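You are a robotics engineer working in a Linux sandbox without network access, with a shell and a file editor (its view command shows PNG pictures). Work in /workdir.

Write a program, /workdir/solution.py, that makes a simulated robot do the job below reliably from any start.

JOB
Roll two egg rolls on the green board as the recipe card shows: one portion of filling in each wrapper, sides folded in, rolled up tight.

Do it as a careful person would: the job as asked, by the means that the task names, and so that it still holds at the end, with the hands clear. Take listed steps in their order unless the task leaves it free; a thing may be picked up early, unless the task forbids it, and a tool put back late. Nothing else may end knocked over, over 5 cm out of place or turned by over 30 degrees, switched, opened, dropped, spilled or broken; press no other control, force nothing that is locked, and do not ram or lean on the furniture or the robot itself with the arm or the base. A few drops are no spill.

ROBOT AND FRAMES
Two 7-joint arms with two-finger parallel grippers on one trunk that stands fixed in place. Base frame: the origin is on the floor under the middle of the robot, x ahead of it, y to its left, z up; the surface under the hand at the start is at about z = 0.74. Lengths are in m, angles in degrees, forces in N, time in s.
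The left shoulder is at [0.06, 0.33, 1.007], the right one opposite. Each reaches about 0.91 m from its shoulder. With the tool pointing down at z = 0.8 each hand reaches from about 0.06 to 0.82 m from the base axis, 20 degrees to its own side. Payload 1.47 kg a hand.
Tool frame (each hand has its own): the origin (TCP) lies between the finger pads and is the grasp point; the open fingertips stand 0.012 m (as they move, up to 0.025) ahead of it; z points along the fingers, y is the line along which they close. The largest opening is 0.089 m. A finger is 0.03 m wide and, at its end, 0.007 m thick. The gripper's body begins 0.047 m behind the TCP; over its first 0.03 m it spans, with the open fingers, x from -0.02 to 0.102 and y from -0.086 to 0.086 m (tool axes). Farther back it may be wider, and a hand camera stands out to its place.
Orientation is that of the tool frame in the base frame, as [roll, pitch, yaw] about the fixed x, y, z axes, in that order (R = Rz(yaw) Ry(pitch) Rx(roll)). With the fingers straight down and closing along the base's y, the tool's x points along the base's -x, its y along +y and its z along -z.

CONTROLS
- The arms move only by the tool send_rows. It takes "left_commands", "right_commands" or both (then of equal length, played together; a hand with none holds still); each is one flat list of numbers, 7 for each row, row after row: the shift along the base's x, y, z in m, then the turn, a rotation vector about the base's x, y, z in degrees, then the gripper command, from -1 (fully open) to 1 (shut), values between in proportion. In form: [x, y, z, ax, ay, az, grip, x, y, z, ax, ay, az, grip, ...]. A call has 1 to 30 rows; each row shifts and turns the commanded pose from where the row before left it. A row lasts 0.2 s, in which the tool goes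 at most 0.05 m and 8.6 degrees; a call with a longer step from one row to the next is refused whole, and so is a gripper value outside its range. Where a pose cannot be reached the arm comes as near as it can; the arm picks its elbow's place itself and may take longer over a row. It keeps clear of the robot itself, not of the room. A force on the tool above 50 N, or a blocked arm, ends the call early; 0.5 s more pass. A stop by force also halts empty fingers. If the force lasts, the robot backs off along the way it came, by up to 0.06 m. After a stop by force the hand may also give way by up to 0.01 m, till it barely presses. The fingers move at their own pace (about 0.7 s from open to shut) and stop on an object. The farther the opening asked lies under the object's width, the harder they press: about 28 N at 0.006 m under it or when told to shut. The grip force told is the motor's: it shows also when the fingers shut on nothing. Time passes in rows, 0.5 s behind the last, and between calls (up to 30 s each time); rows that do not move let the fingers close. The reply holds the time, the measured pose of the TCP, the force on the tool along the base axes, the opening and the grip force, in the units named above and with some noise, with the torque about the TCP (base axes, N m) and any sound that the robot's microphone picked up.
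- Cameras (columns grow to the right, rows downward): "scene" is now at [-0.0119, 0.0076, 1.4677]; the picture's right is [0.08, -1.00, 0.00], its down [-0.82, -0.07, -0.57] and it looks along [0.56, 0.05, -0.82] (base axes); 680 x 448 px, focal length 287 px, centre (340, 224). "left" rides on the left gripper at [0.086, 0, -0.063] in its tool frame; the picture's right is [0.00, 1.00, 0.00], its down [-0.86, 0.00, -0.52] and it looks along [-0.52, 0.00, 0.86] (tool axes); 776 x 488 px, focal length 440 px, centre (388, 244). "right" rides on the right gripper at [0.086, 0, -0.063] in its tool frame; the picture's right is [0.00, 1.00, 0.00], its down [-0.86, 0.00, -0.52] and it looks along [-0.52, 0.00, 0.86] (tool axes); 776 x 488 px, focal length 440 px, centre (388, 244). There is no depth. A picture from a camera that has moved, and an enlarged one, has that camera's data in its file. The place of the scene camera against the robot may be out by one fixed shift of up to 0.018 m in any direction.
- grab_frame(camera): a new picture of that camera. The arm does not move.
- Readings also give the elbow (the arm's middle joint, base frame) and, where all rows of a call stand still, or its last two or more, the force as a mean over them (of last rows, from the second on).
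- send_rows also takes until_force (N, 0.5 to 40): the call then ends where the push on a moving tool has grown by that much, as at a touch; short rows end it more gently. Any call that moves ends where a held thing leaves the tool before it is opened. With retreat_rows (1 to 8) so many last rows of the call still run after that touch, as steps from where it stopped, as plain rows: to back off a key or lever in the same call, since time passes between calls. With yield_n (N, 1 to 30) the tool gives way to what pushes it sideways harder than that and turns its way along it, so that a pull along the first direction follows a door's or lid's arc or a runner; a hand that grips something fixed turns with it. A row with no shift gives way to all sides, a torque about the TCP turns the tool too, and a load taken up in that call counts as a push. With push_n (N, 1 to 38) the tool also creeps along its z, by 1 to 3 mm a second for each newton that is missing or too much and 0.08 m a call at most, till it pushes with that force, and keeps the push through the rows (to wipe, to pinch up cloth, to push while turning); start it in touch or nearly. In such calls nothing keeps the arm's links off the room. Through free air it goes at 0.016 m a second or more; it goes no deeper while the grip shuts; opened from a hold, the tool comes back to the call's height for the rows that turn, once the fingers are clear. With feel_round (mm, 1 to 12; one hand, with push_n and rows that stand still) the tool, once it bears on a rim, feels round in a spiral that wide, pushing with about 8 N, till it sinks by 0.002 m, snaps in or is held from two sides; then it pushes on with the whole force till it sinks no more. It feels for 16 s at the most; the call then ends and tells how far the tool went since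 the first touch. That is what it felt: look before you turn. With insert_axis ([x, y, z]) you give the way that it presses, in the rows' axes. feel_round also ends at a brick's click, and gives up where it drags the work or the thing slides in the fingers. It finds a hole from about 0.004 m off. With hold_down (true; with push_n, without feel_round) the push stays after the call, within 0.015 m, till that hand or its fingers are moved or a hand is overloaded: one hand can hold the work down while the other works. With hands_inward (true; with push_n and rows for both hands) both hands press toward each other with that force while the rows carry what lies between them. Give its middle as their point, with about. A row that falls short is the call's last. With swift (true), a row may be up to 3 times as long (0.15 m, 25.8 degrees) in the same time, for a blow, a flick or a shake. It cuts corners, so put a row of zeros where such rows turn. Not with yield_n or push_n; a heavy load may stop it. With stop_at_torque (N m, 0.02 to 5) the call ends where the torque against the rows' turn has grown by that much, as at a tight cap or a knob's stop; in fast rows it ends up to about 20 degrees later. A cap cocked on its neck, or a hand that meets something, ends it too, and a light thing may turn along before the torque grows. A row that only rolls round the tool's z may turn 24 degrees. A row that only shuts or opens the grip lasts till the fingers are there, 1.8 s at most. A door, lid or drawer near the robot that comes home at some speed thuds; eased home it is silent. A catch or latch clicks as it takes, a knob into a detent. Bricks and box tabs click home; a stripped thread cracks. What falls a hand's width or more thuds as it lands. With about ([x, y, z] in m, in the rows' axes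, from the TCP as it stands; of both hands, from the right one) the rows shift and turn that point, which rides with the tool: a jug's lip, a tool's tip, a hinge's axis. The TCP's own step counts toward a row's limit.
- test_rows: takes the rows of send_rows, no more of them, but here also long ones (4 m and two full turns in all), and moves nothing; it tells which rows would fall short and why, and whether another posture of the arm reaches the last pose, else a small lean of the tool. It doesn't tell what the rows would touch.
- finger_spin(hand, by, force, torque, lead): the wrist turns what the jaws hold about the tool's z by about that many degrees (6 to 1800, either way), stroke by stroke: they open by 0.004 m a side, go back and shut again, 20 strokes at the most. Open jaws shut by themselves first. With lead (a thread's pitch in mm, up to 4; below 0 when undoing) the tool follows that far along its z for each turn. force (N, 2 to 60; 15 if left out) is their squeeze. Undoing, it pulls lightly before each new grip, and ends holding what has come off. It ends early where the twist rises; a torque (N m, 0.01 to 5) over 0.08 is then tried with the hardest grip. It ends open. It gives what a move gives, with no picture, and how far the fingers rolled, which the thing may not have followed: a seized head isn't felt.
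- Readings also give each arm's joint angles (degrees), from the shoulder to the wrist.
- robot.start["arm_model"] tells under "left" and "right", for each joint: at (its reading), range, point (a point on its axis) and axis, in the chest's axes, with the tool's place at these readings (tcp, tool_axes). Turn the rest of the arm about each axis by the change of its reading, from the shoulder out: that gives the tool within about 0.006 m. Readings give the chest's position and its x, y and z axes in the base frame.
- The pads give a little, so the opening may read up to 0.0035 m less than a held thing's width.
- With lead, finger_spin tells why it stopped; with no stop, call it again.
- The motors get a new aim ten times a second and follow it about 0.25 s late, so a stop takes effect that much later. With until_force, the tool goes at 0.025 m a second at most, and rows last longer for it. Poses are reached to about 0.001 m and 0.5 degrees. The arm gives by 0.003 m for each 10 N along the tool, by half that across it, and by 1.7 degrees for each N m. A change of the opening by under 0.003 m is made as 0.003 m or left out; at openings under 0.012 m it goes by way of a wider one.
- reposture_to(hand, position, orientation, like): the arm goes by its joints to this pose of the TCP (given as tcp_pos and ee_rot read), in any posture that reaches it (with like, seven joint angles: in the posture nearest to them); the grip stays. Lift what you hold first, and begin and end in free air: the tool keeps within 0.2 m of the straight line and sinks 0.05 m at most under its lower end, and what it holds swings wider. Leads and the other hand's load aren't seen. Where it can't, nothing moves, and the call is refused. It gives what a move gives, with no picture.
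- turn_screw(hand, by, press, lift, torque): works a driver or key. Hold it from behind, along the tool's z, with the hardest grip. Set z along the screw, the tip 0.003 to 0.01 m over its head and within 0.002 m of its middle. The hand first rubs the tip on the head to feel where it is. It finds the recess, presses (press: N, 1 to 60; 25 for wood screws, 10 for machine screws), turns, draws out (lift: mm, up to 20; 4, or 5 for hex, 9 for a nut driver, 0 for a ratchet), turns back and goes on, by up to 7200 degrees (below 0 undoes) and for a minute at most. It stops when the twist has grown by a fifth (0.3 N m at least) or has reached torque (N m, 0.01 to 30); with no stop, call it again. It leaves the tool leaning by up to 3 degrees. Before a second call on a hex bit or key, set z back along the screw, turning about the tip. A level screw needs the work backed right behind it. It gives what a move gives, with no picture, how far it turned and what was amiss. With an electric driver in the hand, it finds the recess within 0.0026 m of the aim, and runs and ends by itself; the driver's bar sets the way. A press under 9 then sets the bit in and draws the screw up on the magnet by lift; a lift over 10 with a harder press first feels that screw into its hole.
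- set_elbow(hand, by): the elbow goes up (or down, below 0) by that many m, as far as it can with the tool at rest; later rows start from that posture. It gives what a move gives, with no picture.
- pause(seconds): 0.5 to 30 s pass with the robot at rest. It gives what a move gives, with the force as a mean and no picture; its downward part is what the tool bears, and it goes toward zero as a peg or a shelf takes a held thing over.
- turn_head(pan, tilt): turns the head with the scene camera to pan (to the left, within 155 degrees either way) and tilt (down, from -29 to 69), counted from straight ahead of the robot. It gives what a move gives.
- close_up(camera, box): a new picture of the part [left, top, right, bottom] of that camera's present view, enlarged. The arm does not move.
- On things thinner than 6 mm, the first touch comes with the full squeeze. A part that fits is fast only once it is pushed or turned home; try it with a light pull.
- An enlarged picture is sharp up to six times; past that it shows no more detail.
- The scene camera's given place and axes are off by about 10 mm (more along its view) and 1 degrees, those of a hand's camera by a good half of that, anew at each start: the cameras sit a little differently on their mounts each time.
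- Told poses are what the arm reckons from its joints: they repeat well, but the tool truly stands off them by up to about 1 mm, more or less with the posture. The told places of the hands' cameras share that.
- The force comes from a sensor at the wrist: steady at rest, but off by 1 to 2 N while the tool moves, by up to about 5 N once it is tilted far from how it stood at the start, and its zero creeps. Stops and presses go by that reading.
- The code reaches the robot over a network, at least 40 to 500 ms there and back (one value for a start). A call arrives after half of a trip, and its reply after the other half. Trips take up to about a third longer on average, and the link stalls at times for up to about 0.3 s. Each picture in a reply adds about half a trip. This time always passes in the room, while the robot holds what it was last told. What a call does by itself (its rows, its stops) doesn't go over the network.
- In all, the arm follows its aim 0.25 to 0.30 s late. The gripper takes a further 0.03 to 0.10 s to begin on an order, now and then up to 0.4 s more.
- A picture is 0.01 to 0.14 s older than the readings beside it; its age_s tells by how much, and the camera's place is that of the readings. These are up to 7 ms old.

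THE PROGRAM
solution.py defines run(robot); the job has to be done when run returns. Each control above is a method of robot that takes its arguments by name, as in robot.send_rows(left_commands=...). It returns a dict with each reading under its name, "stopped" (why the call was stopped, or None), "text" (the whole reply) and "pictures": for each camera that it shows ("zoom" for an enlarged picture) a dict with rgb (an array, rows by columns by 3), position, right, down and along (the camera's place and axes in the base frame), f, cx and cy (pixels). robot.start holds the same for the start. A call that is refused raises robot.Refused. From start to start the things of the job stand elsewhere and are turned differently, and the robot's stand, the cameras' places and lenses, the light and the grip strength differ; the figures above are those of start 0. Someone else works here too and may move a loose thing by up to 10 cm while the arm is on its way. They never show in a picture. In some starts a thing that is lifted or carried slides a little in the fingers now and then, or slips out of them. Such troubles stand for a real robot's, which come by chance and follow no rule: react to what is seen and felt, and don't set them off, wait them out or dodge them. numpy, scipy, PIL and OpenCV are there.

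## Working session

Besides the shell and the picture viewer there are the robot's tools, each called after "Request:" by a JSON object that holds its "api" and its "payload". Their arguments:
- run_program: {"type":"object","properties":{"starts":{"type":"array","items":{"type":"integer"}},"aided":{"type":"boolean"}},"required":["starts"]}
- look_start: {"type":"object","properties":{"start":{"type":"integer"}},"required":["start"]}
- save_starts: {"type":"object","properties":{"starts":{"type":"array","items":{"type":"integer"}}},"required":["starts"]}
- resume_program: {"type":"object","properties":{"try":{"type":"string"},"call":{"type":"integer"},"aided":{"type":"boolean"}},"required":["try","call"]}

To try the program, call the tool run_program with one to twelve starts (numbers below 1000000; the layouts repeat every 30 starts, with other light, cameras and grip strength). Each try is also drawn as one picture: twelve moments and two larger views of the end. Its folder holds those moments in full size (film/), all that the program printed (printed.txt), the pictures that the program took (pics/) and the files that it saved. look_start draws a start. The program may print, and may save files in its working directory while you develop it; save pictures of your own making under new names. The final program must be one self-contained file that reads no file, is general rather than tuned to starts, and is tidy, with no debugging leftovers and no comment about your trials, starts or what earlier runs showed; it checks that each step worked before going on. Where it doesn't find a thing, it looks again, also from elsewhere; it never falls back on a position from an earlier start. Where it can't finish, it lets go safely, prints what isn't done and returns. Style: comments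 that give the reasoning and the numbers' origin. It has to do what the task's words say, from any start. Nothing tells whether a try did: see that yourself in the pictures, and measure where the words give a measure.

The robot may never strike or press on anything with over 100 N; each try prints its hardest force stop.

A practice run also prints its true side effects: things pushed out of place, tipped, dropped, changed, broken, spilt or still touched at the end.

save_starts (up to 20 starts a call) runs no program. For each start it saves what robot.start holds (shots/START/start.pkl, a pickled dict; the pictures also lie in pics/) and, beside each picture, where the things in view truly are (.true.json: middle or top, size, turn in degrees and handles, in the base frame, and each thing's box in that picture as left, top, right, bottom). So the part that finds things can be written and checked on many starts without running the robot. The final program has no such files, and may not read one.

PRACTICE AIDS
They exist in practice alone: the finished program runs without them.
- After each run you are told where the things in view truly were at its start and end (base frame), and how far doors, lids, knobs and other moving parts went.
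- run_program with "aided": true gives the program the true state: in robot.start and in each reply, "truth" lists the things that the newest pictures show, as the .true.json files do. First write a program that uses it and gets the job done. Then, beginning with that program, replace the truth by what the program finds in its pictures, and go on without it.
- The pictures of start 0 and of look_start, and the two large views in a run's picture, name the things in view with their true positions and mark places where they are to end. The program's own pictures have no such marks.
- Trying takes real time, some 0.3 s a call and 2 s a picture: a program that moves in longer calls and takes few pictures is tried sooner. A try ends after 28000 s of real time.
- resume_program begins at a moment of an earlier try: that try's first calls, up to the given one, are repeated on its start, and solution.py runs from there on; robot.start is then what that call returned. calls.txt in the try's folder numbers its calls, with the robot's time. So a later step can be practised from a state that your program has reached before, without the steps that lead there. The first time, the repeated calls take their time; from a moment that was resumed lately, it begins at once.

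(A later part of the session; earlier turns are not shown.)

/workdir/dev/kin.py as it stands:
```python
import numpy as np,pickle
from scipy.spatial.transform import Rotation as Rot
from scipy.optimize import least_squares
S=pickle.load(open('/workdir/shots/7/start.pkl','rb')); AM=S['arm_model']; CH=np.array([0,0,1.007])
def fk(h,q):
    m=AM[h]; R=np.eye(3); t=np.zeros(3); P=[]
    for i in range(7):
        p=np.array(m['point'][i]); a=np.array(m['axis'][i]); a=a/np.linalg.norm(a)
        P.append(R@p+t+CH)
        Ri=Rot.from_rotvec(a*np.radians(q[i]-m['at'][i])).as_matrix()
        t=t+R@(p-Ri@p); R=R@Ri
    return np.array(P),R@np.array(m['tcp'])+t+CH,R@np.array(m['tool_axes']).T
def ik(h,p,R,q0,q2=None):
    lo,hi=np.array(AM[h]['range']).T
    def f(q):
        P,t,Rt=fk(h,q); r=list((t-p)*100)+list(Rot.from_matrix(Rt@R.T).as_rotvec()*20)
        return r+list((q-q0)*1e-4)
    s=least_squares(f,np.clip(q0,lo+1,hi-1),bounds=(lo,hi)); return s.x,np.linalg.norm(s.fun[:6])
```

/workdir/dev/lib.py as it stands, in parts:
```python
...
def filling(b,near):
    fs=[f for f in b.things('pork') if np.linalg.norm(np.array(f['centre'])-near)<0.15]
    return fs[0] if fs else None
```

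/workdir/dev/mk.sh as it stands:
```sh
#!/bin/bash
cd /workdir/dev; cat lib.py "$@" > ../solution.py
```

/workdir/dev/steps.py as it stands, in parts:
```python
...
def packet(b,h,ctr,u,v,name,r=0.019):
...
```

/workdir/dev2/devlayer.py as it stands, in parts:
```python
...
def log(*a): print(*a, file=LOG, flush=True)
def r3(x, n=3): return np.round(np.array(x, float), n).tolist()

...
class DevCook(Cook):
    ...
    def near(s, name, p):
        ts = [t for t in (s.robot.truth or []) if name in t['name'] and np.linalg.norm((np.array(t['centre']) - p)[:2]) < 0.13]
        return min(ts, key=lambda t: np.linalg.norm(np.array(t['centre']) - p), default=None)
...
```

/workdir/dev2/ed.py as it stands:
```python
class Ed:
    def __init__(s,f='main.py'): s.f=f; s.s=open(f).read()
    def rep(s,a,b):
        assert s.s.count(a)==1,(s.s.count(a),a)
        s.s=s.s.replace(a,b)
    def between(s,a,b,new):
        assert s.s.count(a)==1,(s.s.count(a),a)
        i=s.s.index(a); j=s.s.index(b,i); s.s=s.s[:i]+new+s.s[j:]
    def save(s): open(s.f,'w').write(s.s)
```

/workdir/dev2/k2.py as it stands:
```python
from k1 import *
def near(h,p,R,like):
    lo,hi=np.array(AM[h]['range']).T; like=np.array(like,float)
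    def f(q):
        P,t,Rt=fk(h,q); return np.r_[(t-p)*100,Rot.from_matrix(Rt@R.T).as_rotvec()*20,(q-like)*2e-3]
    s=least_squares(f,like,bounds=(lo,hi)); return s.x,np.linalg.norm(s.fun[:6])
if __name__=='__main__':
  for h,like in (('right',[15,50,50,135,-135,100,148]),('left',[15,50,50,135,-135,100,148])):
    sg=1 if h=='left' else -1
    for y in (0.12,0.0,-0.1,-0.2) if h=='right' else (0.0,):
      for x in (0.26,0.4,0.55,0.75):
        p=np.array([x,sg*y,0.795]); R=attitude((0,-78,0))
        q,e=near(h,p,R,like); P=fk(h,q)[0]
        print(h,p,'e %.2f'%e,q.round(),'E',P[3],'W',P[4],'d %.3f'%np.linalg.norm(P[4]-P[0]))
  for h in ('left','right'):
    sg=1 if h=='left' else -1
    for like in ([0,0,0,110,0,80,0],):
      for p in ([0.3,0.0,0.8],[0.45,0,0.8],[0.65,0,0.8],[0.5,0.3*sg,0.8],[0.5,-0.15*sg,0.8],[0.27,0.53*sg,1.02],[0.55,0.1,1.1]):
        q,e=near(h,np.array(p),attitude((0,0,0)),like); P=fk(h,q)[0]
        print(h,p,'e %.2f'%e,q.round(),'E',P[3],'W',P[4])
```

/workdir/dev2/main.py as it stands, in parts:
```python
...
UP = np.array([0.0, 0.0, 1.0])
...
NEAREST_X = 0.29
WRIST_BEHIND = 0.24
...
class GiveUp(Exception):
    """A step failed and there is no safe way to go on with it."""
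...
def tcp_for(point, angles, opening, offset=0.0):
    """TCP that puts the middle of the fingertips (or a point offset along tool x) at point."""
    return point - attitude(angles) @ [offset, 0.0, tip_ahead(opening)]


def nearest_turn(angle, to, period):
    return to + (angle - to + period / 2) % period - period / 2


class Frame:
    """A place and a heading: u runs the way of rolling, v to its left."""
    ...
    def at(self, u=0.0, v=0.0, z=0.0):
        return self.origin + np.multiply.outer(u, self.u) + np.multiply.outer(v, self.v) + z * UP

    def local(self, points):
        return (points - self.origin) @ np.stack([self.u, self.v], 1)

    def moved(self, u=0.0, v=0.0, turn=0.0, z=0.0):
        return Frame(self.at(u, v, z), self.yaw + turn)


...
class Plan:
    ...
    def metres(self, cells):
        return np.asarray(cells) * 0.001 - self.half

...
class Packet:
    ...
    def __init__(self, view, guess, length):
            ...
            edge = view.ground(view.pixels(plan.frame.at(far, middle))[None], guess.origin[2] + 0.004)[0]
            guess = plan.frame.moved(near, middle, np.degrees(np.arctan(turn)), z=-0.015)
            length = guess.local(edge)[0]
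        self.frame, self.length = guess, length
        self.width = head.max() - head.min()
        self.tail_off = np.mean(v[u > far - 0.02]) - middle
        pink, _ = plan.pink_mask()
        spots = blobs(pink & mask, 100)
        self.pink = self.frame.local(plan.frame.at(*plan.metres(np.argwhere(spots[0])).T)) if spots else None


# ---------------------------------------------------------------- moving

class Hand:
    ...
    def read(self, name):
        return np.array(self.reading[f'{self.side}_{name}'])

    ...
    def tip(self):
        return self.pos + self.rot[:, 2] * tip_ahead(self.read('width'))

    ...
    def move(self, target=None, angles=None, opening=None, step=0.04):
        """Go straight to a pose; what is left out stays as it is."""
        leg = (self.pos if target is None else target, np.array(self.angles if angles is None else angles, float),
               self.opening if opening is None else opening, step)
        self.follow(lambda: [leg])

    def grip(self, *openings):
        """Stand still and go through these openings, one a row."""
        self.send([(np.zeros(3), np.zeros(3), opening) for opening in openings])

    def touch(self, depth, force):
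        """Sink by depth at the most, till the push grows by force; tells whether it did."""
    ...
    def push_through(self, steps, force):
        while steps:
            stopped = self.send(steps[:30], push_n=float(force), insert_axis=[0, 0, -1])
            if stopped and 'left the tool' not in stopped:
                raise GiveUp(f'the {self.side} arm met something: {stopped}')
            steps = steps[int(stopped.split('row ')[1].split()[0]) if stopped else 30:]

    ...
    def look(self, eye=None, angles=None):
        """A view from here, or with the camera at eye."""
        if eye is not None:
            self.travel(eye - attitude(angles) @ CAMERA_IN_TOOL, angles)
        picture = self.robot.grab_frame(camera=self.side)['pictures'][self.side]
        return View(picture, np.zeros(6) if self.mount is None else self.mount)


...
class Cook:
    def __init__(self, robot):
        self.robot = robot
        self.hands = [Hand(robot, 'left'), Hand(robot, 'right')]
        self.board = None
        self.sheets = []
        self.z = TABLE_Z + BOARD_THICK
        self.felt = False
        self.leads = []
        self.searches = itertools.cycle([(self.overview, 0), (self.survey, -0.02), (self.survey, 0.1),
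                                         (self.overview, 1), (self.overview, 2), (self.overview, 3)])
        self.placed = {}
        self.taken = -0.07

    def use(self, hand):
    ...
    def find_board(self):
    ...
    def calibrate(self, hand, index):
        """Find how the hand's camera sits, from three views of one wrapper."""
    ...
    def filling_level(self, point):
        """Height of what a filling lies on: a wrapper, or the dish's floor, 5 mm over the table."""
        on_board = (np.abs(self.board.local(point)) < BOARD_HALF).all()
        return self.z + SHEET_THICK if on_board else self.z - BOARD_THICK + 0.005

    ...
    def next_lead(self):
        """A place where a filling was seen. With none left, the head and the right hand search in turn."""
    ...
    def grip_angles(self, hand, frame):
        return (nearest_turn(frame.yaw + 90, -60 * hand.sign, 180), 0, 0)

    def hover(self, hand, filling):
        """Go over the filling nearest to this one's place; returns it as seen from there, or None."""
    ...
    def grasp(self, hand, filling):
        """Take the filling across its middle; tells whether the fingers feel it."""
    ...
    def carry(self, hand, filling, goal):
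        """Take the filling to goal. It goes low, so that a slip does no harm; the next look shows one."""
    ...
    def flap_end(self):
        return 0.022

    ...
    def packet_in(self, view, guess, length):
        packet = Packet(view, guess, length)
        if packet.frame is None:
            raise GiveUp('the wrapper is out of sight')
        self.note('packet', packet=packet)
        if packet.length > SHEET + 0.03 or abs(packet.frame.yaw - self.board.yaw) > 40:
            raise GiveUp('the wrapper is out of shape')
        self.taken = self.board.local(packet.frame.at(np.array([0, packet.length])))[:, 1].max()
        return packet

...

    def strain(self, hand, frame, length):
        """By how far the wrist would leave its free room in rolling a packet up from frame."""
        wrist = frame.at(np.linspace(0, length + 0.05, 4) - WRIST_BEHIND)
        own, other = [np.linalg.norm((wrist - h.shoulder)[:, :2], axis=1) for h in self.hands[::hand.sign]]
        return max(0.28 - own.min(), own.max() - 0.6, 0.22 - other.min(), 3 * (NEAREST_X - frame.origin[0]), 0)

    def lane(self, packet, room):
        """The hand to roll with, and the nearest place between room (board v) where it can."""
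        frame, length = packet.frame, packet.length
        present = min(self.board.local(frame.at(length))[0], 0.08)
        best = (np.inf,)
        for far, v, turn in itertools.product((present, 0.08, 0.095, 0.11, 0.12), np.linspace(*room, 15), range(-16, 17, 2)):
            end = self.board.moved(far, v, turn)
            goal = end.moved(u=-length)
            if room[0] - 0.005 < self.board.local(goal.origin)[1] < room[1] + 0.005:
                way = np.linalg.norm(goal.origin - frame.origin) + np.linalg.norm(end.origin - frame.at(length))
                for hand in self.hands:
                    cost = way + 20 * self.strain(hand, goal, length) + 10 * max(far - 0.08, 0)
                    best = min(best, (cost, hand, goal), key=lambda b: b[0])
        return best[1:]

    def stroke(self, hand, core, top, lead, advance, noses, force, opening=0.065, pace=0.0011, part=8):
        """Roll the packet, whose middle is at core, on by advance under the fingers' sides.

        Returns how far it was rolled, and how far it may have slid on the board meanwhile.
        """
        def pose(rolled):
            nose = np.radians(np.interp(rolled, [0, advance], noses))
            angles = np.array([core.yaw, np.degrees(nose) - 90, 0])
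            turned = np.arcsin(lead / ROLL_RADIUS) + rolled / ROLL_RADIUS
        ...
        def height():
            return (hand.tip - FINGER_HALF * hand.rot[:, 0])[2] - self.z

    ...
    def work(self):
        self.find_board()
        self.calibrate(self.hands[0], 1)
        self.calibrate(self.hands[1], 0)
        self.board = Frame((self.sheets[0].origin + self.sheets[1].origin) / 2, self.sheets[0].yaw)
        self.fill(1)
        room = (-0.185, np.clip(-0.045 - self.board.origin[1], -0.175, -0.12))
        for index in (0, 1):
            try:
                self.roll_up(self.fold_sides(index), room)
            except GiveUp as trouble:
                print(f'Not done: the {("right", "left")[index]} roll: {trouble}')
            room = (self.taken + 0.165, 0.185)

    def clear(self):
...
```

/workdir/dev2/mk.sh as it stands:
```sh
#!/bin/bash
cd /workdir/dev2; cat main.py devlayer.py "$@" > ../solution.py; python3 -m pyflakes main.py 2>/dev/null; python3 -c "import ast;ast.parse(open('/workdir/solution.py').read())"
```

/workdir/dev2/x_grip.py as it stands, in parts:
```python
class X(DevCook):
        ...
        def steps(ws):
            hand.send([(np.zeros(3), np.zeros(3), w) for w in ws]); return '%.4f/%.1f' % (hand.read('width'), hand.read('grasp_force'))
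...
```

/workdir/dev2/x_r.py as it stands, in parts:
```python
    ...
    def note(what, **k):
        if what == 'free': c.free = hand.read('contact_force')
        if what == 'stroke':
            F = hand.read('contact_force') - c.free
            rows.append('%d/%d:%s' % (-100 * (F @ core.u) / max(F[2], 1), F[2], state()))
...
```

Request:
{"api": "resume_program", "payload": {"try": "047_start61", "call": 319, "aided": true}}

```text
start 61: the program ran to its end; ended at 653 s after 19 calls; force stops 1, the hardest at 50 N; side effects: none; picture: runs/055_start61/film.png
truly, at the start (base frame, m): square wrapper middle [0.609, 0.299, 0.753], its own corners [[0.51, 0.414, 0.753], [0.494, 0.2, 0.753], [0.709, 0.184, 0.753], [0.724, 0.399, 0.753]], 100% lying open; square wrapper middle [0.591, 0.05, 0.753], its own corners [[0.492, 0.165, 0.753], [0.476, -0.05, 0.753], [0.691, -0.065, 0.753], [0.706, 0.149, 0.753]], 100% lying open; pork filling portion middle [0.604, -0.251, 0.756], turned -98.0 degrees; pork filling portion middle [0.673, -0.26, 0.756], turned -98.0 degrees; square filling dish middle [0.639, -0.255, 0.746], turned -98.0 degrees; mini egg roll middle [0.54, -0.51, 0.757], turned 0.0 degrees; mini egg roll middle [0.66, -0.51, 0.757], turned 0.0 degrees; mini egg roll middle [0.54, -0.562, 0.757], turned 0.0 degrees; green rolling board middle [0.6, 0.175, 0.746], turned -94.0 degrees; mini egg roll middle [0.66, -0.562, 0.757], turned 0.0 degrees; small baking sheet middle [0.6, -0.588, 0.745], turned -90.0 degrees; mini egg roll middle [0.54, -0.614, 0.757], turned 0.0 degrees; mini egg roll middle [0.66, -0.614, 0.757], turned 0.0 degrees
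truly, at the end (base frame, m): square wrapper middle [0.657, -0.014, 0.772], its own corners [[0.679, 0.008, 0.774], [0.663, -0.075, 0.771], [0.676, -0.014, 0.755], [0.677, 0.01, 0.757]], 12% lying open; green rolling board middle [0.6, 0.175, 0.746], turned -94.0 degrees; recipe card middle [0.933, 0.057, 0.873], turned -102.0 degrees; mini egg roll middle [0.54, -0.51, 0.757], turned 0.0 degrees; mini egg roll middle [0.54, -0.562, 0.757], turned 0.0 degrees; mini egg roll middle [0.54, -0.614, 0.757], turned 0.0 degrees; mini egg roll middle [0.54, -0.666, 0.757], turned 0.0 degrees; small baking sheet middle [0.6, -0.588, 0.745], turned -90.0 degrees; rack leg middle [0.53, -0.8, 0.783], turned -90.0 degrees
{'pace': 0.005, 'part': 4, 'noses': (10, 14), 'advance': 0.06, 'lead': -0.002} -3/10:t2,c2,s-0 31/13:t44,c15,s1 18/16:t86,c35,s3 -20/5:t134,c55,s2 0/7:t148,c60,s2 end t126,c54,s3
```

Request:
{"api": "resume_program", "payload": {"try": "047_start62", "call": 313, "aided": true}}

```text
start 62: the program ran to its end; ended at 533 s after 19 calls; force stops 0; side effects: none; picture: runs/056_start62/film.png
truly, at the start (base frame, m): square wrapper middle [0.566, 0.341, 0.753], its own corners [[0.456, 0.447, 0.753], [0.46, 0.232, 0.753], [0.675, 0.236, 0.753], [0.671, 0.451, 0.753]], 100% lying open; square wrapper middle [0.571, 0.091, 0.753], its own corners [[0.461, 0.197, 0.753], [0.465, -0.018, 0.753], [0.68, -0.014, 0.753], [0.676, 0.201, 0.753]], 100% lying open; pork filling portion middle [0.496, -0.155, 0.756], turned -91.0 degrees; pork filling portion middle [0.566, -0.156, 0.756], turned -91.0 degrees; square filling dish middle [0.531, -0.155, 0.746], turned -91.0 degrees; green rolling board middle [0.568, 0.216, 0.746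], turned -89.0 degrees; mini egg roll middle [0.49, -0.41, 0.757], turned 0.0 degrees; mini egg roll middle [0.61, -0.41, 0.757], turned 0.0 degrees
truly, at the end (base frame, m): square wrapper middle [0.67, 0.034, 0.77], its own corners [[0.689, 0.075, 0.76], [0.677, -0.014, 0.758], [0.669, 0.037, 0.753], [0.668, 0.04, 0.753]], 14% lying open; green rolling board middle [0.586, 0.217, 0.746], turned -88.0 degrees; recipe card middle [0.86, 0.279, 0.873], turned -95.0 degrees; mini egg roll middle [0.49, -0.514, 0.757], turned 0.0 degrees; mini egg roll middle [0.49, -0.566, 0.757], turned 0.0 degrees; mini egg roll middle [0.49, -0.462, 0.757], turned 0.0 degrees; mini egg roll middle [0.49, -0.41, 0.757], turned 0.0 degrees; small baking sheet middle [0.55, -0.488, 0.745], turned -90.0 degrees; square filling dish middle [0.531, -0.155, 0.746], turned -91.0 degrees; mini egg roll middle [0.61, -0.514, 0.757], turned 0.0 degrees; mini egg roll middle [0.61, -0.566, 0.757], turned 0.0 degrees; mini egg roll middle [0.61, -0.462, 0.757], turned 0.0 degrees; mini egg roll middle [0.61, -0.41, 0.757], turned 0.0 degrees
{'pace': 0.005, 'part': 4, 'noses': (10, 14), 'advance': 0.06, 'lead': -0.002} 12/12:t1,c0,s0 14/12:t65,c17,s0 3/12:t124,c35,s1 -6/5:t177,c55,s1 22/9:t174,c61,s1 end t163,c55,s2
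```

```bash
cd /workdir/dev2; cat k1.py | head -50; echo ----; cat k3.py | head -40; cd /workdir/runs; grep -n 'F=\[[^]]*[2-9][0-9]\.[0-9]' 047_start61/log.txt | cut -c1-200; grep -il 'above 50\|over 50' 047_start61/* 2>/dev/null; grep -n 'stopped' 047_start61/log.txt | grep -v 'changed\|left the to' | cut -c1-220
```

```text
import sys; sys.path.insert(0,'../dev')
from kin import *
from main import attitude
np.set_printoptions(precision=3,suppress=True,linewidth=200)
def ikpsi(h,p,R,psi,q0):
    lo,hi=np.array(AM[h]['range']).T
    sg=1 if h=='left' else -1
    W=p-0.247*R[:,2]+0.076*(np.cos(np.radians(psi))*(-R[:,0] if R[2,0]<0 else R[:,0])+np.sin(np.radians(psi))*sg*np.cross([0,0,1],R[:,2])/np.linalg.norm(np.cross([0,0,1],R[:,2])))
    def f(q):
        P,t,Rt=fk(h,q); return np.r_[(t-p)*100,Rot.from_matrix(Rt@R.T).as_rotvec()*20,(P[4]-W)*100]
    s=least_squares(f,np.clip(q0,lo+1,hi-1),bounds=(lo,hi)); return s.x,np.linalg.norm(s.fun)
if __name__=='__main__':
  rng=np.random.default_rng(0)
  h='right'
  for p in ([0.30,0.0,0.795],[0.45,0.037,0.795],[0.65,0.0,0.795]):
    print(p)
    for psi in (-30,0,20,40,60,80,100,120,150):
        sols=[]
        for k in range(14):
            lo,hi=np.array(AM[h]['range']).T
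            q,e=ikpsi(h,np.array(p),attitude((0,-78,0)),psi,rng.uniform(lo,hi))
            if e<0.2 and not any(np.abs(q-s).max()<5 for s in sols): sols.append(q)
        for q in sols:
            P=fk(h,q)[0]; print('  ',psi,q.round(),'E',P[3],'W',P[4])
----
from k2 import *
D=[20,20,5,110,0,55,30]; F=[15,50,50,135,-135,100,148]
for pd,pf,pitch in (([0.36,0,0.95],[0.40,0,0.95],-60),([0.36,-0.05,0.93],[0.36,-0.05,0.93],-50)):
  for start in (D,[79,-35,-47,126,-25,81,40]):
    q0,e0=near('right',np.array(pd),attitude((0,0,0)),start); q1,e1=near('right',np.array(pf),attitude((0,pitch,0)),F)
    print(q0.round(),q1.round())
    for t in np.linspace(0,1,7):
        P,tcp,R=fk('right',q0+(q1-q0)*t); print('  ',tcp,'z',R[:,2].round(2),'E',P[3],'W',P[4])
4:   .5 t=20.8 l n=26 U p=[0.5407, 0.2949, 0.7783] F=[-0.2, -0.2, 0.7] w=0.0396 g=0.3 stopped in row 17 (left hand): the force on the tool passed  
203:   .188 t=389.9 r n=11 U p=[0.6938, -0.0176, 0.7763] F=[-0.7, -0.3, 2.0] w=0.0687 g=1.3 stopped in row 10 (right hand): the force on the tool change 
```

```bash
cd /workdir/dev2; python3 - <<'E'
from ed import Ed
e=Ed()
e.between("    def strain(self","    def stroke(self",'''    def strain(self, hand, frame, length):
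        """By how far (m) the wrist would leave its free room in rolling a packet up from frame."""
        wrist = frame.at(np.linspace(0, length + 0.04, 4) - WRIST_BEHIND)
        own, other = [np.linalg.norm((wrist - h.shoulder)[:, :2], axis=1) for h in self.hands[::hand.sign]]
        # The wrist's joints have most room with the hand pointing outward of the arm's line.
        inward = hand.sign * frame.local(hand.shoulder)[1]
        return max(0.28 - own.min(), own.max() - 0.61, 0.22 - other.min(), 0.2 - inward,
                   3 * (NEAREST_X - frame.origin[0]), 0)

    def lane(self, packet, room):
        """The hand to roll with, and the nearest place between room (board v) where it can."""
        frame, length = packet.frame, packet.length
        present = min(self.board.local(frame.at(length))[0], 0.08)
        choices = []
        for far, v, turn in itertools.product((present, 0.095, 0.11, 0.12), np.arange(*room, 0.01), range(-30, 31, 3)):
            end = self.board.moved(far, v, turn)
            goal = end.moved(u=-length)
            beside = room[0] - 0.005 < self.board.local(goal.origin)[1] < room[1]
            if beside and all(abs(goal.local(corner)[1]) > 0.1 for corner in self.taken):
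                way = np.linalg.norm(goal.origin - frame.origin) + np.linalg.norm(end.origin - frame.at(length))
                cost = way + 0.003 * abs(turn) + 10 * max(far - 0.08, 0)
                choices += [(cost + 20 * self.strain(hand, goal, length), hand, goal) for hand in self.hands]
        if not choices:
            raise GiveUp('there is no room on the board to roll it')
        return min(choices, key=lambda choice: choice[0])[1:]

''')
e.rep("        self.taken = -0.07\n","        self.taken, self.latest = [], None\n")
e.rep("        self.taken = self.board.local(packet.frame.at(np.array([0, packet.length])))[:, 1].max()\n","        self.latest = packet\n")
e.rep("self.board.yaw) > 40:","self.board.yaw) > 55:")
e.rep('''        room = (-0.185, np.clip(-0.045 - self.board.origin[1], -0.175, -0.12))
        for index in (0, 1):''','''        for index, room in enumerate([(-0.18, -0.115), (-0.18, 0.185)]):''')
e.rep("            room = (self.taken + 0.165, 0.185)\n",'''            if self.latest:
                self.taken = self.latest.corners()
''')
e.rep('''        self.pink = self.frame.local(plan.frame.at(*plan.metres(np.argwhere(spots[0])).T)) if spots else None
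''','''        self.pink = self.frame.local(plan.frame.at(*plan.metres(np.argwhere(spots[0])).T)) if spots else None

    def corners(self):
        return [self.frame.at(u, v) for u in (0, self.length) for v in (-self.width / 2, self.width / 2)]
''')
e.save()
E
cat > t5.py <<'E'
import sys,time; sys.path.insert(0,'/workdir/dev2')
from main import *
class H: pass
c=Cook.__new__(Cook); c.hands=[]
for s in (1,-1):
    h=H(); h.sign=s; h.shoulder=np.array([0.06,0.33*s,1.007]); h.side='lr'[s<0]; c.hands.append(h)
for (x,y,yaw) in [(.501,.157,-5),(.6,.175,-4),(.568,.216,1),(.605,.18,-6),(.563,.224,-2),(.498,.109,7),(.498,.222,-8),(.388,.147,-4),(.529,.083,6),(.422,.028,-1),(.399,.175,10),(0.388,0.03,10),(0.388,0.03,-10),(0.388,0.22,-10),(0.388,0.22,10),(0.61,0.23,8),(0.61,0.23,-10),(.61,.03,10),(.61,.03,-10)]:
    c.board=Frame([x,y,0.752],yaw); c.taken=[]; out=''
    for v,room in ((-0.125,(-0.18,-.115)),(0.125,(-.18,0.185))):
        p=H(); p.frame=c.board.moved(-0.1075,v); p.length=0.215
        t=time.time(); h,g=c.lane(p,room); out+=' | %s far %s near %s turn %d strain %.3f'%(h.side,c.board.local(g.at(0.215)).round(3),g.origin[:2].round(2),g.yaw-yaw,c.strain(h,g,0.215))
        c.taken=[g.at(u,v) for u in (0.18,0.24) for v in (-.065,.065)]
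    print((x,y,yaw),out)
print(time.time()-t)
E
python3 t5.py
```

```text
(0.501, 0.157, -5)  | r far [ 0.08 -0.12] near [0.36 0.05] turn 0 strain 0.000 | r far [0.08 0.07] near [0.38 0.17] turn 18 strain 0.000
(0.6, 0.175, -4)  | l far [ 0.08 -0.12] near [0.46 0.06] turn 0 strain 0.000 | l far [0.08 0.15] near [0.49 0.24] turn 27 strain 0.000
(0.568, 0.216, 1)  | l far [ 0.08 -0.13] near [0.44 0.08] turn 0 strain 0.000 | l far [0.08 0.14] near [0.46 0.25] turn 30 strain 0.000
(0.605, 0.18, -6)  | l far [ 0.08 -0.12] near [0.46 0.07] turn 0 strain 0.000 | l far [0.08 0.14] near [0.5  0.23] turn 27 strain 0.000
(0.563, 0.224, -2)  | r far [ 0.08 -0.13] near [0.42 0.1 ] turn 0 strain 0.000 | l far [0.08 0.11] near [0.46 0.23] turn 30 strain 0.000
(0.498, 0.109, 7)  | l far [ 0.08 -0.13] near [ 0.38 -0.04] turn 0 strain 0.000 | r far [0.08 0.12] near [0.36 0.18] turn 9 strain 0.000
(0.498, 0.222, -8)  | r far [ 0.08 -0.12] near [0.35 0.1 ] turn 6 strain 0.000 | r far [0.08 0.07] near [0.38 0.22] turn 24 strain 0.038
(0.388, 0.147, -4)  | r far [ 0.12 -0.16] near [0.29 0.04] turn -12 strain 0.000 | r far [0.095 0.13 ] near [0.29 0.19] turn 27 strain 0.000
(0.529, 0.083, 6)  | l far [ 0.08 -0.13] near [ 0.41 -0.06] turn 0 strain 0.000 | r far [0.08 0.12] near [0.39 0.17] turn 6 strain 0.000
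(0.422, 0.028, -1)  | l far [ 0.08 -0.16] near [ 0.29 -0.09] turn -12 strain 0.001 | r far [0.08 0.14] near [0.29 0.14] turn 9 strain 0.000
(0.399, 0.175, 10)  | l far [ 0.08 -0.14] near [0.29 0.01] turn 0 strain 0.000 | r far [0.08 0.13] near [0.29 0.18] turn 30 strain 0.000
(0.388, 0.03, 10)  | l far [ 0.095 -0.15 ] near [ 0.29 -0.1 ] turn -9 strain 0.000 | l far [0.095 0.15 ] near [0.29 0.06] turn 30 strain 0.000
(0.388, 0.03, -10)  | l far [ 0.12 -0.18] near [ 0.28 -0.08] turn -15 strain 0.030 | r far [0.08 0.18] near [0.29 0.13] turn 27 strain 0.000
(0.388, 0.22, -10)  | r far [ 0.12 -0.12] near [0.27 0.12] turn 0 strain 0.049 | r far [0.095 0.07 ] near [0.29 0.2 ] turn 30 strain 0.017
(0.388, 0.22, 10)  | l far [ 0.08 -0.13] near [0.29 0.03] turn 12 strain 0.000 | r far [0.08 0.07] near [0.29 0.16] turn 30 strain 0.000
(0.61, 0.23, 8)  | l far [ 0.08 -0.13] near [0.49 0.08] turn 0 strain 0.000 | l far [0.08 0.15] near [0.49 0.28] turn 24 strain 0.000
(0.61, 0.23, -10)  | r far [ 0.08 -0.14] near [0.45 0.12] turn 0 strain 0.000 | l far [0.08 0.09] near [0.5  0.23] turn 30 strain 0.000
(0.61, 0.03, 10)  | r far [ 0.08 -0.15] near [ 0.5  -0.11] turn -9 strain 0.000 | l far [0.08 0.12] near [0.46 0.12] turn 0 strain 0.000
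(0.61, 0.03, -10)  | l far [ 0.08 -0.13] near [ 0.45 -0.07] turn 0 strain 0.000 | l far [0.08 0.13] near [0.5  0.14] turn 12 strain 0.000
0.23839521408081055
```

```bash
cd /workdir/dev2; python3 - <<'E'
from ed import Ed
e=Ed()
e.rep("        for index, room in enumerate([(-0.18, -0.115), (-0.18, 0.185)]):",'''        # The farther left the board lies, the more the first roll has to make way for the second.
        first = np.clip(-0.04 - self.board.origin[1], -0.165, -0.115)
        for index, room in enumerate([(-0.18, first), (-0.18, 0.185)]):''')
e.between("    def grasp(self, hand, filling):","    def carry(self",'''    def grasp(self, hand, filling, opening):
        """Take the filling across its middle; tells whether the fingers got down beside it."""
        level, angles = self.filling_level(filling.origin), self.grip_angles(hand, filling)
        hand.move(tcp_for(filling.at(z=0.025), angles, 0.048), angles, 0.048)
        if hand.touch(hand.tip[2] - level - 0.004, 1.5):
            if hand.tip[2] > level + 0.012:
                return False
            hand.move(hand.pos + 0.002 * UP)
        # The jaws can squeeze with 20 N as they close, and a filling is soft. So they only centre
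        # it, take their last step above it, and then slide down over its round sides.
        hand.grip(0.038, 0.034, 0.0302)
        low = hand.pos
        hand.move(np.r_[low[:2], low[2] + level + 0.028 - hand.tip[2]], step=0.006)
        hand.grip(*[opening] * 5)
        hand.move(low, step=0.003)
        self.note('grip', hand=hand)
        return True

''')
e.rep("def carry(self, hand, filling, goal):","def carry(self, hand, filling, goal, opening):")
e.rep("if self.grasp(hand, filling):","if self.grasp(hand, filling, opening):")
e.rep("self.carry(hand, filling, goal)","self.carry(hand, filling, goal, 0.026)")
e.rep("self.carry(hand, filling, relay)","self.carry(hand, filling, relay, 0.026)")
e.rep('''        if not hand.touch(0.05, 2):''','''        if not hand.touch(0.05, 2, step=0.001):''')
e.rep("def touch(self, depth, force):","def touch(self, depth, force, step=0.002):")
e.rep("np.ceil(depth / 0.002)","np.ceil(depth / step)")
e.save()
E
python3 t5.py | sed -n '3p;5p;7p;14p;17p'
cat > x_g.py <<'E'
class X(DevCook):
    def work(s):
        s.find_board(); s.calibrate(s.hands[1], 0); hand = s.hands[1]
        for k, opening in enumerate([.027, .027, .026, .026, .026, .025, .025, .024, .024]):
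            lead = s.next_lead() if k == 0 else goal
            f = s.hover(hand, lead)
            goal = s.sheets[0].moved(u=-0.08 + 0.06 * (k % 2), turn=10 * (k % 3))
            log('CARRY', opening); s.carry(hand, f, goal, opening)
            hand.look(); t = s.near('pork', hand.pos)
            print(opening, t and (r3(goal.local(np.array(t['centre'])), 4), t['tilt'], r3(nearest_turn(t['yaw'] + 90 - goal.yaw, 0, 180), 0), r3(t['size'], 4) if k == 8 else ''), end='; ')
COOK = X
E
./mk.sh x_g.py
```

```text
(0.568, 0.216, 1)  | l far [ 0.08 -0.13] near [0.44 0.08] turn 0 strain 0.000 | l far [0.08 0.14] near [0.46 0.25] turn 30 strain 0.000
(0.563, 0.224, -2)  | r far [ 0.08 -0.13] near [0.42 0.1 ] turn 0 strain 0.000 | l far [0.08 0.11] near [0.46 0.23] turn 30 strain 0.000
(0.498, 0.222, -8)  | r far [ 0.08 -0.12] near [0.35 0.1 ] turn 6 strain 0.000 | r far [0.08 0.07] near [0.38 0.22] turn 24 strain 0.038
(0.388, 0.22, -10)  | r far [ 0.12 -0.12] near [0.27 0.12] turn 0 strain 0.049 | r far [0.095 0.07 ] near [0.29 0.2 ] turn 30 strain 0.017
(0.61, 0.23, -10)  | r far [ 0.08 -0.14] near [0.45 0.12] turn 0 strain 0.000 | l far [0.08 0.09] near [0.5  0.23] turn 30 strain 0.000
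```

Request:
{"api": "run_program", "payload": {"starts": [90,91], "aided": true}}

```text
start 90: the program ran to its end; ended at 242 s after 129 calls; force stops 0; side effects: none; picture: runs/057_start90/film.png
truly, at the start (base frame, m): square wrapper middle [0.513, 0.282, 0.753], its own corners [[0.416, 0.399, 0.753], [0.396, 0.185, 0.753], [0.61, 0.165, 0.753], [0.63, 0.379, 0.753]], 100% lying open; square wrapper middle [0.489, 0.033, 0.753], its own corners [[0.392, 0.15, 0.753], [0.372, -0.064, 0.753], [0.586, -0.084, 0.753], [0.606, 0.13, 0.753]], 100% lying open; pork filling portion middle [0.545, -0.25, 0.756], turned -67.0 degrees; pork filling portion middle [0.609, -0.223, 0.756], turned -67.0 degrees; green rolling board middle [0.501, 0.157, 0.746], turned -95.0 degrees; square filling dish middle [0.577, -0.236, 0.746], turned -67.0 degrees; mini egg roll middle [0.44, -0.51, 0.757], turned 0.0 degrees
truly, at the end (base frame, m): square wrapper middle [0.513, 0.282, 0.753], its own corners [[0.416, 0.399, 0.753], [0.396, 0.185, 0.753], [0.61, 0.165, 0.753], [0.63, 0.379, 0.753]], 100% lying open; square wrapper middle [0.495, 0.035, 0.753], its own corners [[0.4, 0.154, 0.753], [0.376, -0.06, 0.753], [0.59, -0.084, 0.753], [0.614, 0.13, 0.753]], 100% lying open; pork filling portion middle [0.545, -0.249, 0.756], turned -67.0 degrees; pork filling portion middle [0.409, 0.041, 0.765], turned -76.0 degrees; mini egg roll middle [0.44, -0.51, 0.757], turned 0.0 degrees; mini egg roll middle [0.44, -0.562, 0.757], turned 0.0 degrees; mini egg roll middle [0.44, -0.614, 0.757], turned 0.0 degrees; mini egg roll middle [0.44, -0.666, 0.757], turned 0.0 degrees; small baking sheet middle [0.5, -0.588, 0.745], turned -90.0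 degrees; mini egg roll middle [0.56, -0.51, 0.757], turned 0.0 degrees; mini egg roll middle [0.56, -0.562, 0.757], turned 0.0 degrees; mini egg roll middle [0.56, -0.614, 0.757], turned 0.0 degrees; mini egg roll middle [0.56, -0.666, 0.757], turned 0.0 degrees
0.027 ([0.0003, -0.0003], 0, -1.0, ''); 0.027 ([-0.0004, 0.0012], 0, -2.0, ''); 0.026 ([-0.0005, 0.0008], 0, -1.0, ''); 0.026 ([-0.0006, 0.0011], 23, -2.0, ''); 0.026 ([0.0015, 0.0026], 30, -2.0, ''); 0.025 ([-0.0002, 0.0012], 23, 1.0, ''); 0.025 ([-0.0009, 0.0016], 0, 0.0, ''); 0.024 ([-0.0015, 0.0002], 0, -1.0, ''); 0.024 ([-0.0003, 0.0018], 0, -1.0, [0.095, 0.029, 0.023]);

start 91: the program ran to its end; ended at 269 s after 140 calls; force stops 0; side effects: none; picture: runs/057_start91/film.png
truly, at the start (base frame, m): square wrapper middle [0.609, 0.299, 0.753], its own corners [[0.51, 0.414, 0.753], [0.494, 0.2, 0.753], [0.709, 0.184, 0.753], [0.724, 0.399, 0.753]], 100% lying open; square wrapper middle [0.591, 0.05, 0.753], its own corners [[0.492, 0.165, 0.753], [0.476, -0.05, 0.753], [0.691, -0.065, 0.753], [0.706, 0.149, 0.753]], 100% lying open; pork filling portion middle [0.604, -0.251, 0.756], turned -98.0 degrees; pork filling portion middle [0.673, -0.26, 0.756], turned -98.0 degrees; green rolling board middle [0.6, 0.175, 0.746], turned -94.0 degrees; mini egg roll middle [0.54, -0.614, 0.757], turned 0.0 degrees; mini egg roll middle [0.54, -0.562, 0.757], turned 0.0 degrees; mini egg roll middle [0.54, -0.666, 0.757], turned 0.0 degrees; mini egg roll middle [0.54, -0.51, 0.757], turned 0.0 degrees; rack leg middle [0.53, -0.8, 0.783], turned -90.0 degrees; small baking sheet middle [0.6, -0.588, 0.745], turned -90.0 degrees; rack leg middle [0.53, -0.84, 0.783],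 turned -90.0 degrees; mini egg roll middle [0.66, -0.614, 0.757], turned 0.0 degrees; leg block middle [0.53, -0.86, 0.75], turned -90.0 degrees; mini egg roll middle [0.66, -0.562, 0.757], turned 0.0 degrees; mini egg roll middle [0.66, -0.666, 0.757], turned 0.0 degrees
truly, at the end (base frame, m): square wrapper middle [0.609, 0.299, 0.753], its own corners [[0.51, 0.414, 0.753], [0.494, 0.2, 0.753], [0.709, 0.184, 0.753], [0.724, 0.399, 0.753]], 100% lying open; square wrapper middle [0.591, 0.05, 0.753], its own corners [[0.492, 0.165, 0.753], [0.476, -0.05, 0.753], [0.691, -0.065, 0.753], [0.706, 0.149, 0.753]], 100% lying open; pork filling portion middle [0.561, 0.051, 0.765], turned -85.0 degrees; pork filling portion middle [0.673, -0.26, 0.756], turned -98.0 degrees; mini egg roll middle [0.54, -0.51, 0.757], turned 0.0 degrees; mini egg roll middle [0.54, -0.562, 0.757], turned 0.0 degrees; mini egg roll middle [0.54, -0.614, 0.757], turned 0.0 degrees; mini egg roll middle [0.54, -0.666, 0.757], turned 0.0 degrees; small baking sheet middle [0.6, -0.588, 0.745], turned -90.0 degrees; rack leg middle [0.53, -0.8, 0.783], turned -90.0 degrees
0.027 ([0.0003, 0.002], 0, -1.0, ''); 0.027 ([0.0018, 0.0023], 68, 1.0, ''); 0.026 ([0.0586, -0.0185], 68, -9.0, ''); 0.026 ([0.0014, 0.0026], 68, 8.0, ''); 0.026 ([0.0609, -0.0081], 68, -2.0, ''); 0.025 ([0.0013, 0.0023], 68, -1.0, ''); 0.025 ([0.0604, 0.0026], 68, 19.0, ''); 0.024 ([0.001, 0.0035], 68, 6.0, ''); 0.024 ([0.0468, -0.0161], 0, -12.0, [0.095, 0.029, 0.023]);
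```

```bash
cd /workdir/runs; for s in 90 91; do python3 - <<E
import re
L=open('057_start$s/log.txt').read().split('\n')
for i,l in enumerate(L):
    if l.startswith('CARRY'):
        out=l[6:]+' '+next(x for x in L[i::-1] if x.startswith('filling')).split(' ',2)[2][:24]+' '
        for x in L[i+1:i+12]:
            if x.startswith('filling'): break
            m=re.search(r'n=(\d+) (\S) p=\[.*, (\S+)\] F=\[.*, (\S+)\] w=(\S+) g=(\S+) (.*)',x)
            if m and float(m[5])<0.033: out+='| z%.1f F%s w%.1f g%s%s '%(float(m[3])*1000-750,m[4],float(m[5])*1000,m[6],' S' if 'stopped' in m[7] else '')
        print(out)
E
done
```

```text
0.027 err [-0.0019, 0.0012] ya | z23.6 F0.0 w30.0 g0.1 | z48.3 F-0.2 w30.0 g0.2 | z48.4 F-0.1 w26.9 g0.0 | z22.5 F0.8 w27.3 g1.5 | z64.3 F-0.4 w27.3 g0.2 | z32.1 F-0.3 w27.3 g0.8 
0.027 err [-0.0011, 0.0007] ya | z31.9 F0.2 w30.0 g0.0 | z57.7 F0.1 w30.0 g0.0 | z57.8 F0.0 w26.9 g0.0 | z31.5 F0.8 w27.3 g1.1 | z64.2 F-0.7 w27.3 g0.3 | z31.6 F-0.5 w27.3 g1.0 
0.026 err [-0.0009, 0.0012] ya | z32.5 F-0.1 w30.0 g0.1 | z57.1 F-0.1 w30.0 g0.0 | z57.0 F0.0 w26.1 g0.1 | z33.0 F0.3 w26.9 g1.3 | z64.9 F-0.3 w26.9 g1.3 | z33.2 F-0.4 w26.9 g0.6 
0.026 err [-0.001, 0.0008] yaw | z31.9 F0.1 w30.0 g0.1 | z57.5 F-0.1 w30.0 g0.0 | z57.6 F-0.1 w26.1 g0.3 | z30.9 F0.0 w26.5 g0.9 | z63.8 F-0.5 w26.5 g0.5 | z31.5 F0.2 w26.5 g0.7 
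0.026 err [-0.0007, 0.001] yaw | z31.7 F0.0 w30.4 g0.0 | z57.7 F-0.2 w30.4 g0.1 | z57.7 F-0.2 w25.7 g0.1 | z31.4 F-0.4 w26.1 g0.7 | z63.8 F-0.4 w25.7 g0.0 | z31.7 F-0.5 w25.7 g0.2 
0.025 err [-0.0008, 0.0015] ya | z32.5 F-0.1 w30.8 g0.0 | z57.6 F0.0 w30.8 g0.0 | z57.1 F-0.1 w25.0 g0.1 | z32.8 F0.9 w25.4 g1.9 | z64.7 F-0.6 w25.4 g0.8 | z33.5 F-0.5 w25.4 g1.0 
0.025 err [-0.0002, 0.0007] ya | z31.9 F0.1 w30.4 g0.0 | z57.5 F-0.2 w30.4 g0.1 | z57.5 F-0.2 w25.4 g0.0 | z33.0 F1.5 w26.1 g1.3 | z64.9 F-0.3 w25.7 g2.1 | z34.1 F0.0 w25.7 g1.5 S 
0.024 err [-0.0013, 0.0016] ya | z31.7 F0.1 w30.4 g0.0 | z58.3 F-0.1 w30.4 g0.1 | z57.2 F-0.1 w24.6 g0.1 | z33.9 F3.3 w25.4 g3.3 | z64.2 F-0.4 w25.4 g2.3 | z35.2 F-0.4 w25.4 g2.0 
0.024 err [-0.0009, 0.0012] ya | z31.3 F0.1 w30.4 g0.0 | z58.4 F0.1 w30.4 g0.1 | z58.0 F-0.1 w24.6 g0.0 | z31.4 F0.6 w25.4 g2.3 | z63.4 F-0.4 w25.4 g1.9 | z31.5 F-0.2 w25.4 g2.5 
0.027 err [-0.0004, 0.0017] ya | z22.8 F0.4 w30.3 g0.1 | z47.9 F0.1 w30.3 g0.1 | z47.9 F0.2 w27.4 g0.0 | z22.5 F0.4 w27.4 g0.0 | z63.3 F-0.4 w27.4 g0.8 | z31.7 F-0.3 w27.4 g1.0 
0.027 err [0.0, 0.0024] yawerr | z31.2 F0.5 w30.3 g0.0 | z57.3 F-0.3 w30.3 g0.1 | z57.1 F0.2 w27.4 g0.0 | z31.2 F0.3 w27.8 g0.9 | z63.5 F-0.2 w27.8 g0.8 | z31.4 F0.3 w27.4 g0.1 
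0.026 err [-0.0002, 0.0038] ya | z31.1 F0.5 w30.0 g0.0 | z57.4 F0.3 w30.0 g0.0 | z57.4 F0.3 w25.9 g0.0 | z31.3 F0.3 w25.9 g0.0 | z63.8 F0.4 w25.9 g0.0 | z31.7 F1.0 w25.9 g0.0 
0.026 err [-0.0007, 0.0036] ya | z31.8 F0.2 w30.0 g0.1 | z56.8 F1.0 w30.0 g0.2 | z56.6 F0.4 w25.9 g0.2 | z31.4 F0.4 w25.9 g0.1 | z63.7 F0.5 w25.9 g0.1 | z48.6 F0.6 w25.9 g0.1 S 
0.026 err [-0.0003, 0.0033] ya | z30.5 F0.7 w30.7 g0.1 | z56.6 F0.5 w30.7 g0.0 | z56.5 F0.3 w25.5 g0.1 | z30.6 F0.6 w25.5 g0.1 | z62.5 F-0.3 w25.5 g0.0 | z30.2 F0.6 w25.5 g0.0 
0.025 err [-0.0001, 0.0039] ya | z31.2 F0.8 w29.6 g0.0 | z57.7 F0.7 w29.6 g0.2 | z57.4 F0.6 w24.8 g0.0 | z30.6 F0.6 w24.8 g0.1 | z63.7 F0.4 w24.8 g0.1 | z31.1 F0.1 w24.8 g0.1 
0.025 err [-0.0002, 0.0033] ya | z31.6 F0.2 w30.3 g0.0 | z56.9 F0.7 w30.3 g0.0 | z56.9 F0.6 w25.2 g0.1 | z31.1 F0.4 w25.2 g0.2 | z64.7 F0.6 w25.2 g0.0 | z31.7 F0.3 w25.2 g0.1 
0.024 err [-0.0005, 0.003] yaw | z31.9 F0.5 w30.3 g0.0 | z56.5 F0.2 w30.3 g0.0 | z56.3 F0.4 w24.4 g0.1 | z32.5 F0.8 w24.4 g0.6 | z65.2 F0.7 w24.4 g0.0 | z47.9 F0.5 w24.4 g0.1 S 
0.024 err [0.0001, 0.0039] yaw | z30.1 F0.4 w30.0 g0.1 | z57.0 F0.3 w30.0 g0.0 | z56.9 F0.3 w24.1 g0.0 | z29.5 F-0.4 w24.1 g0.1 | z62.4 F0.3 w24.1 g0.1 | z30.1 F0.1 w24.1 g0.1 
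```

```bash
cd /workdir/dev2; python3 - <<'E'
from ed import Ed
e=Ed()
e.between("    def grasp(self, hand, filling, opening):","    def carry(self",'''    def grasp(self, hand, filling):
        """Take the filling across its middle; tells whether the fingers feel it."""
        level, angles = self.filling_level(filling.origin), self.grip_angles(hand, filling)
        hand.move(tcp_for(filling.at(z=0.025), angles, 0.048), angles, 0.048)

        def sink(force):
            hand.touch(hand.tip[2] - level - 0.004, force)
            return hand.tip[2] < level + 0.012

        if sink(1.5):
            # The jaws can squeeze with 20 N as they close, and a filling is soft. So they only centre
            # it, take their last step above it, and slide down over its round sides, which grips
            # with 2 N. The narrower openings are for a filling that stands on edge.
            hand.grip(0.038, 0.034, 0.0302)
            for opening in (0.0248, 0.0225, 0.02):
                hand.move(hand.pos + (level + 0.032 - hand.tip[2]) * UP, step=0.006)
                hand.grip(0.0302, *[opening] * 5)
                if not sink(5):
                    break
                self.note('grip', hand=hand)
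                if hand.read('grasp_force') > 0.9:
                    return True
                hand.grip(0.0302)
        hand.grip(0.045)
        return False

''')
e.rep("def carry(self, hand, filling, goal, opening):","def carry(self, hand, filling, goal):")
e.rep("if self.grasp(hand, filling, opening):","if self.grasp(hand, filling):")
e.rep("self.carry(hand, filling, goal, 0.026)","self.carry(hand, filling, goal)")
e.rep("self.carry(hand, filling, relay, 0.026)","self.carry(hand, filling, relay)")
e.rep("opening=0.065, pace=0.0011, part=8):","opening=0.065, pace=0.005, part=4):")
e.between("        done = sliding = slid = 0","        hand.angles = poses[min",'''        done, sliding = 0, False
        while done < len(steps):
            push = hand.read('contact_force') - free
            self.note('stroke', hand=hand, frame=core, height=height())
            sliding = done > 0 and -push @ core.u > 0.38 * max(push[2], 5)
            stuck = core.local(poses[done][0])[0] - core.local(hand.pos)[0] > 0.012
            if height() < (0.01 if done else 0.02) or sliding or stuck:
                self.note('abort', done=done, sliding=sliding)
                break
            hand.push_through(steps[done:done + part], force + free[2])
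            done += part
        else:
            self.note('stroke', hand=hand, frame=core, height=height())
''')
e.rep("return advance * min(done / len(steps), 1), slid","return advance * min(done / len(steps), 1), 0.015 * sliding")
e.between("    def next_stroke(self","    def work(self",'''    def next_stroke(self, hand, packet, seam, bias):
        core = 0.029 if packet.length > 0.125 else 0.025
        if packet.pink is not None and len(packet.pink) > 400:
            core = np.percentile(packet.pink[:, 0], 95) - 0.012
        frame = packet.frame.moved(u=core + bias)
        if packet.length > 0.185:
            return self.stroke(hand, frame, 0.036, -0.001, 0.059, self.p['flip'], 12, pace=self.p['pace'], part=int(0.02 / self.p['pace']))
        noses = self.p['second'] if packet.length > 0.125 else (10, 14)
        return self.stroke(hand, frame, 0.048, 0, min(0.069, seam - core + 0.004), noses, 12)

''')
e.rep("self.flap_end()","0.02")
e.rep("    def flap_end(self):\n        return 0.022\n\n","")
e.rep("        hold = min(0.1, packet.length - 0.012)\n","        hold = min(0.1, packet.length - 0.012, max(0.125 - self.board.local(frame.origin)[0], 0.06))\n")
e.save()
E
cat > x_c.py <<'E'
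class X(DevCook):
    def __init__(s, robot):
        super().__init__(robot)
        rng = np.random.default_rng()
        g, n, k = rng.permutation(2), rng.permutation(2), rng.permutation(2)
        s.P = [dict(flip=[(8, 15), (12, 15)][g[i]], second=[(11, 14), (18, 18)][n[i]], pace=[0.002, 0.005][k[i]]) for i in range(2)]
    def roll_up(s, packet, room):
        s.p = s.P[s.index]; s.strokes = 0; log('PARAMS', s.p)
        return super().roll_up(packet, room)
    def next_stroke(s, *a):
        s.strokes += 1
        if s.strokes > 6: raise GiveUp('stroke limit')
        return super().next_stroke(*a)
COOK = X
E
./mk.sh x_c.py; python3 undef.py main.py
```

```text
undefined set()
attrs {'p'}
unused {'run', '_', '__init__'}
```

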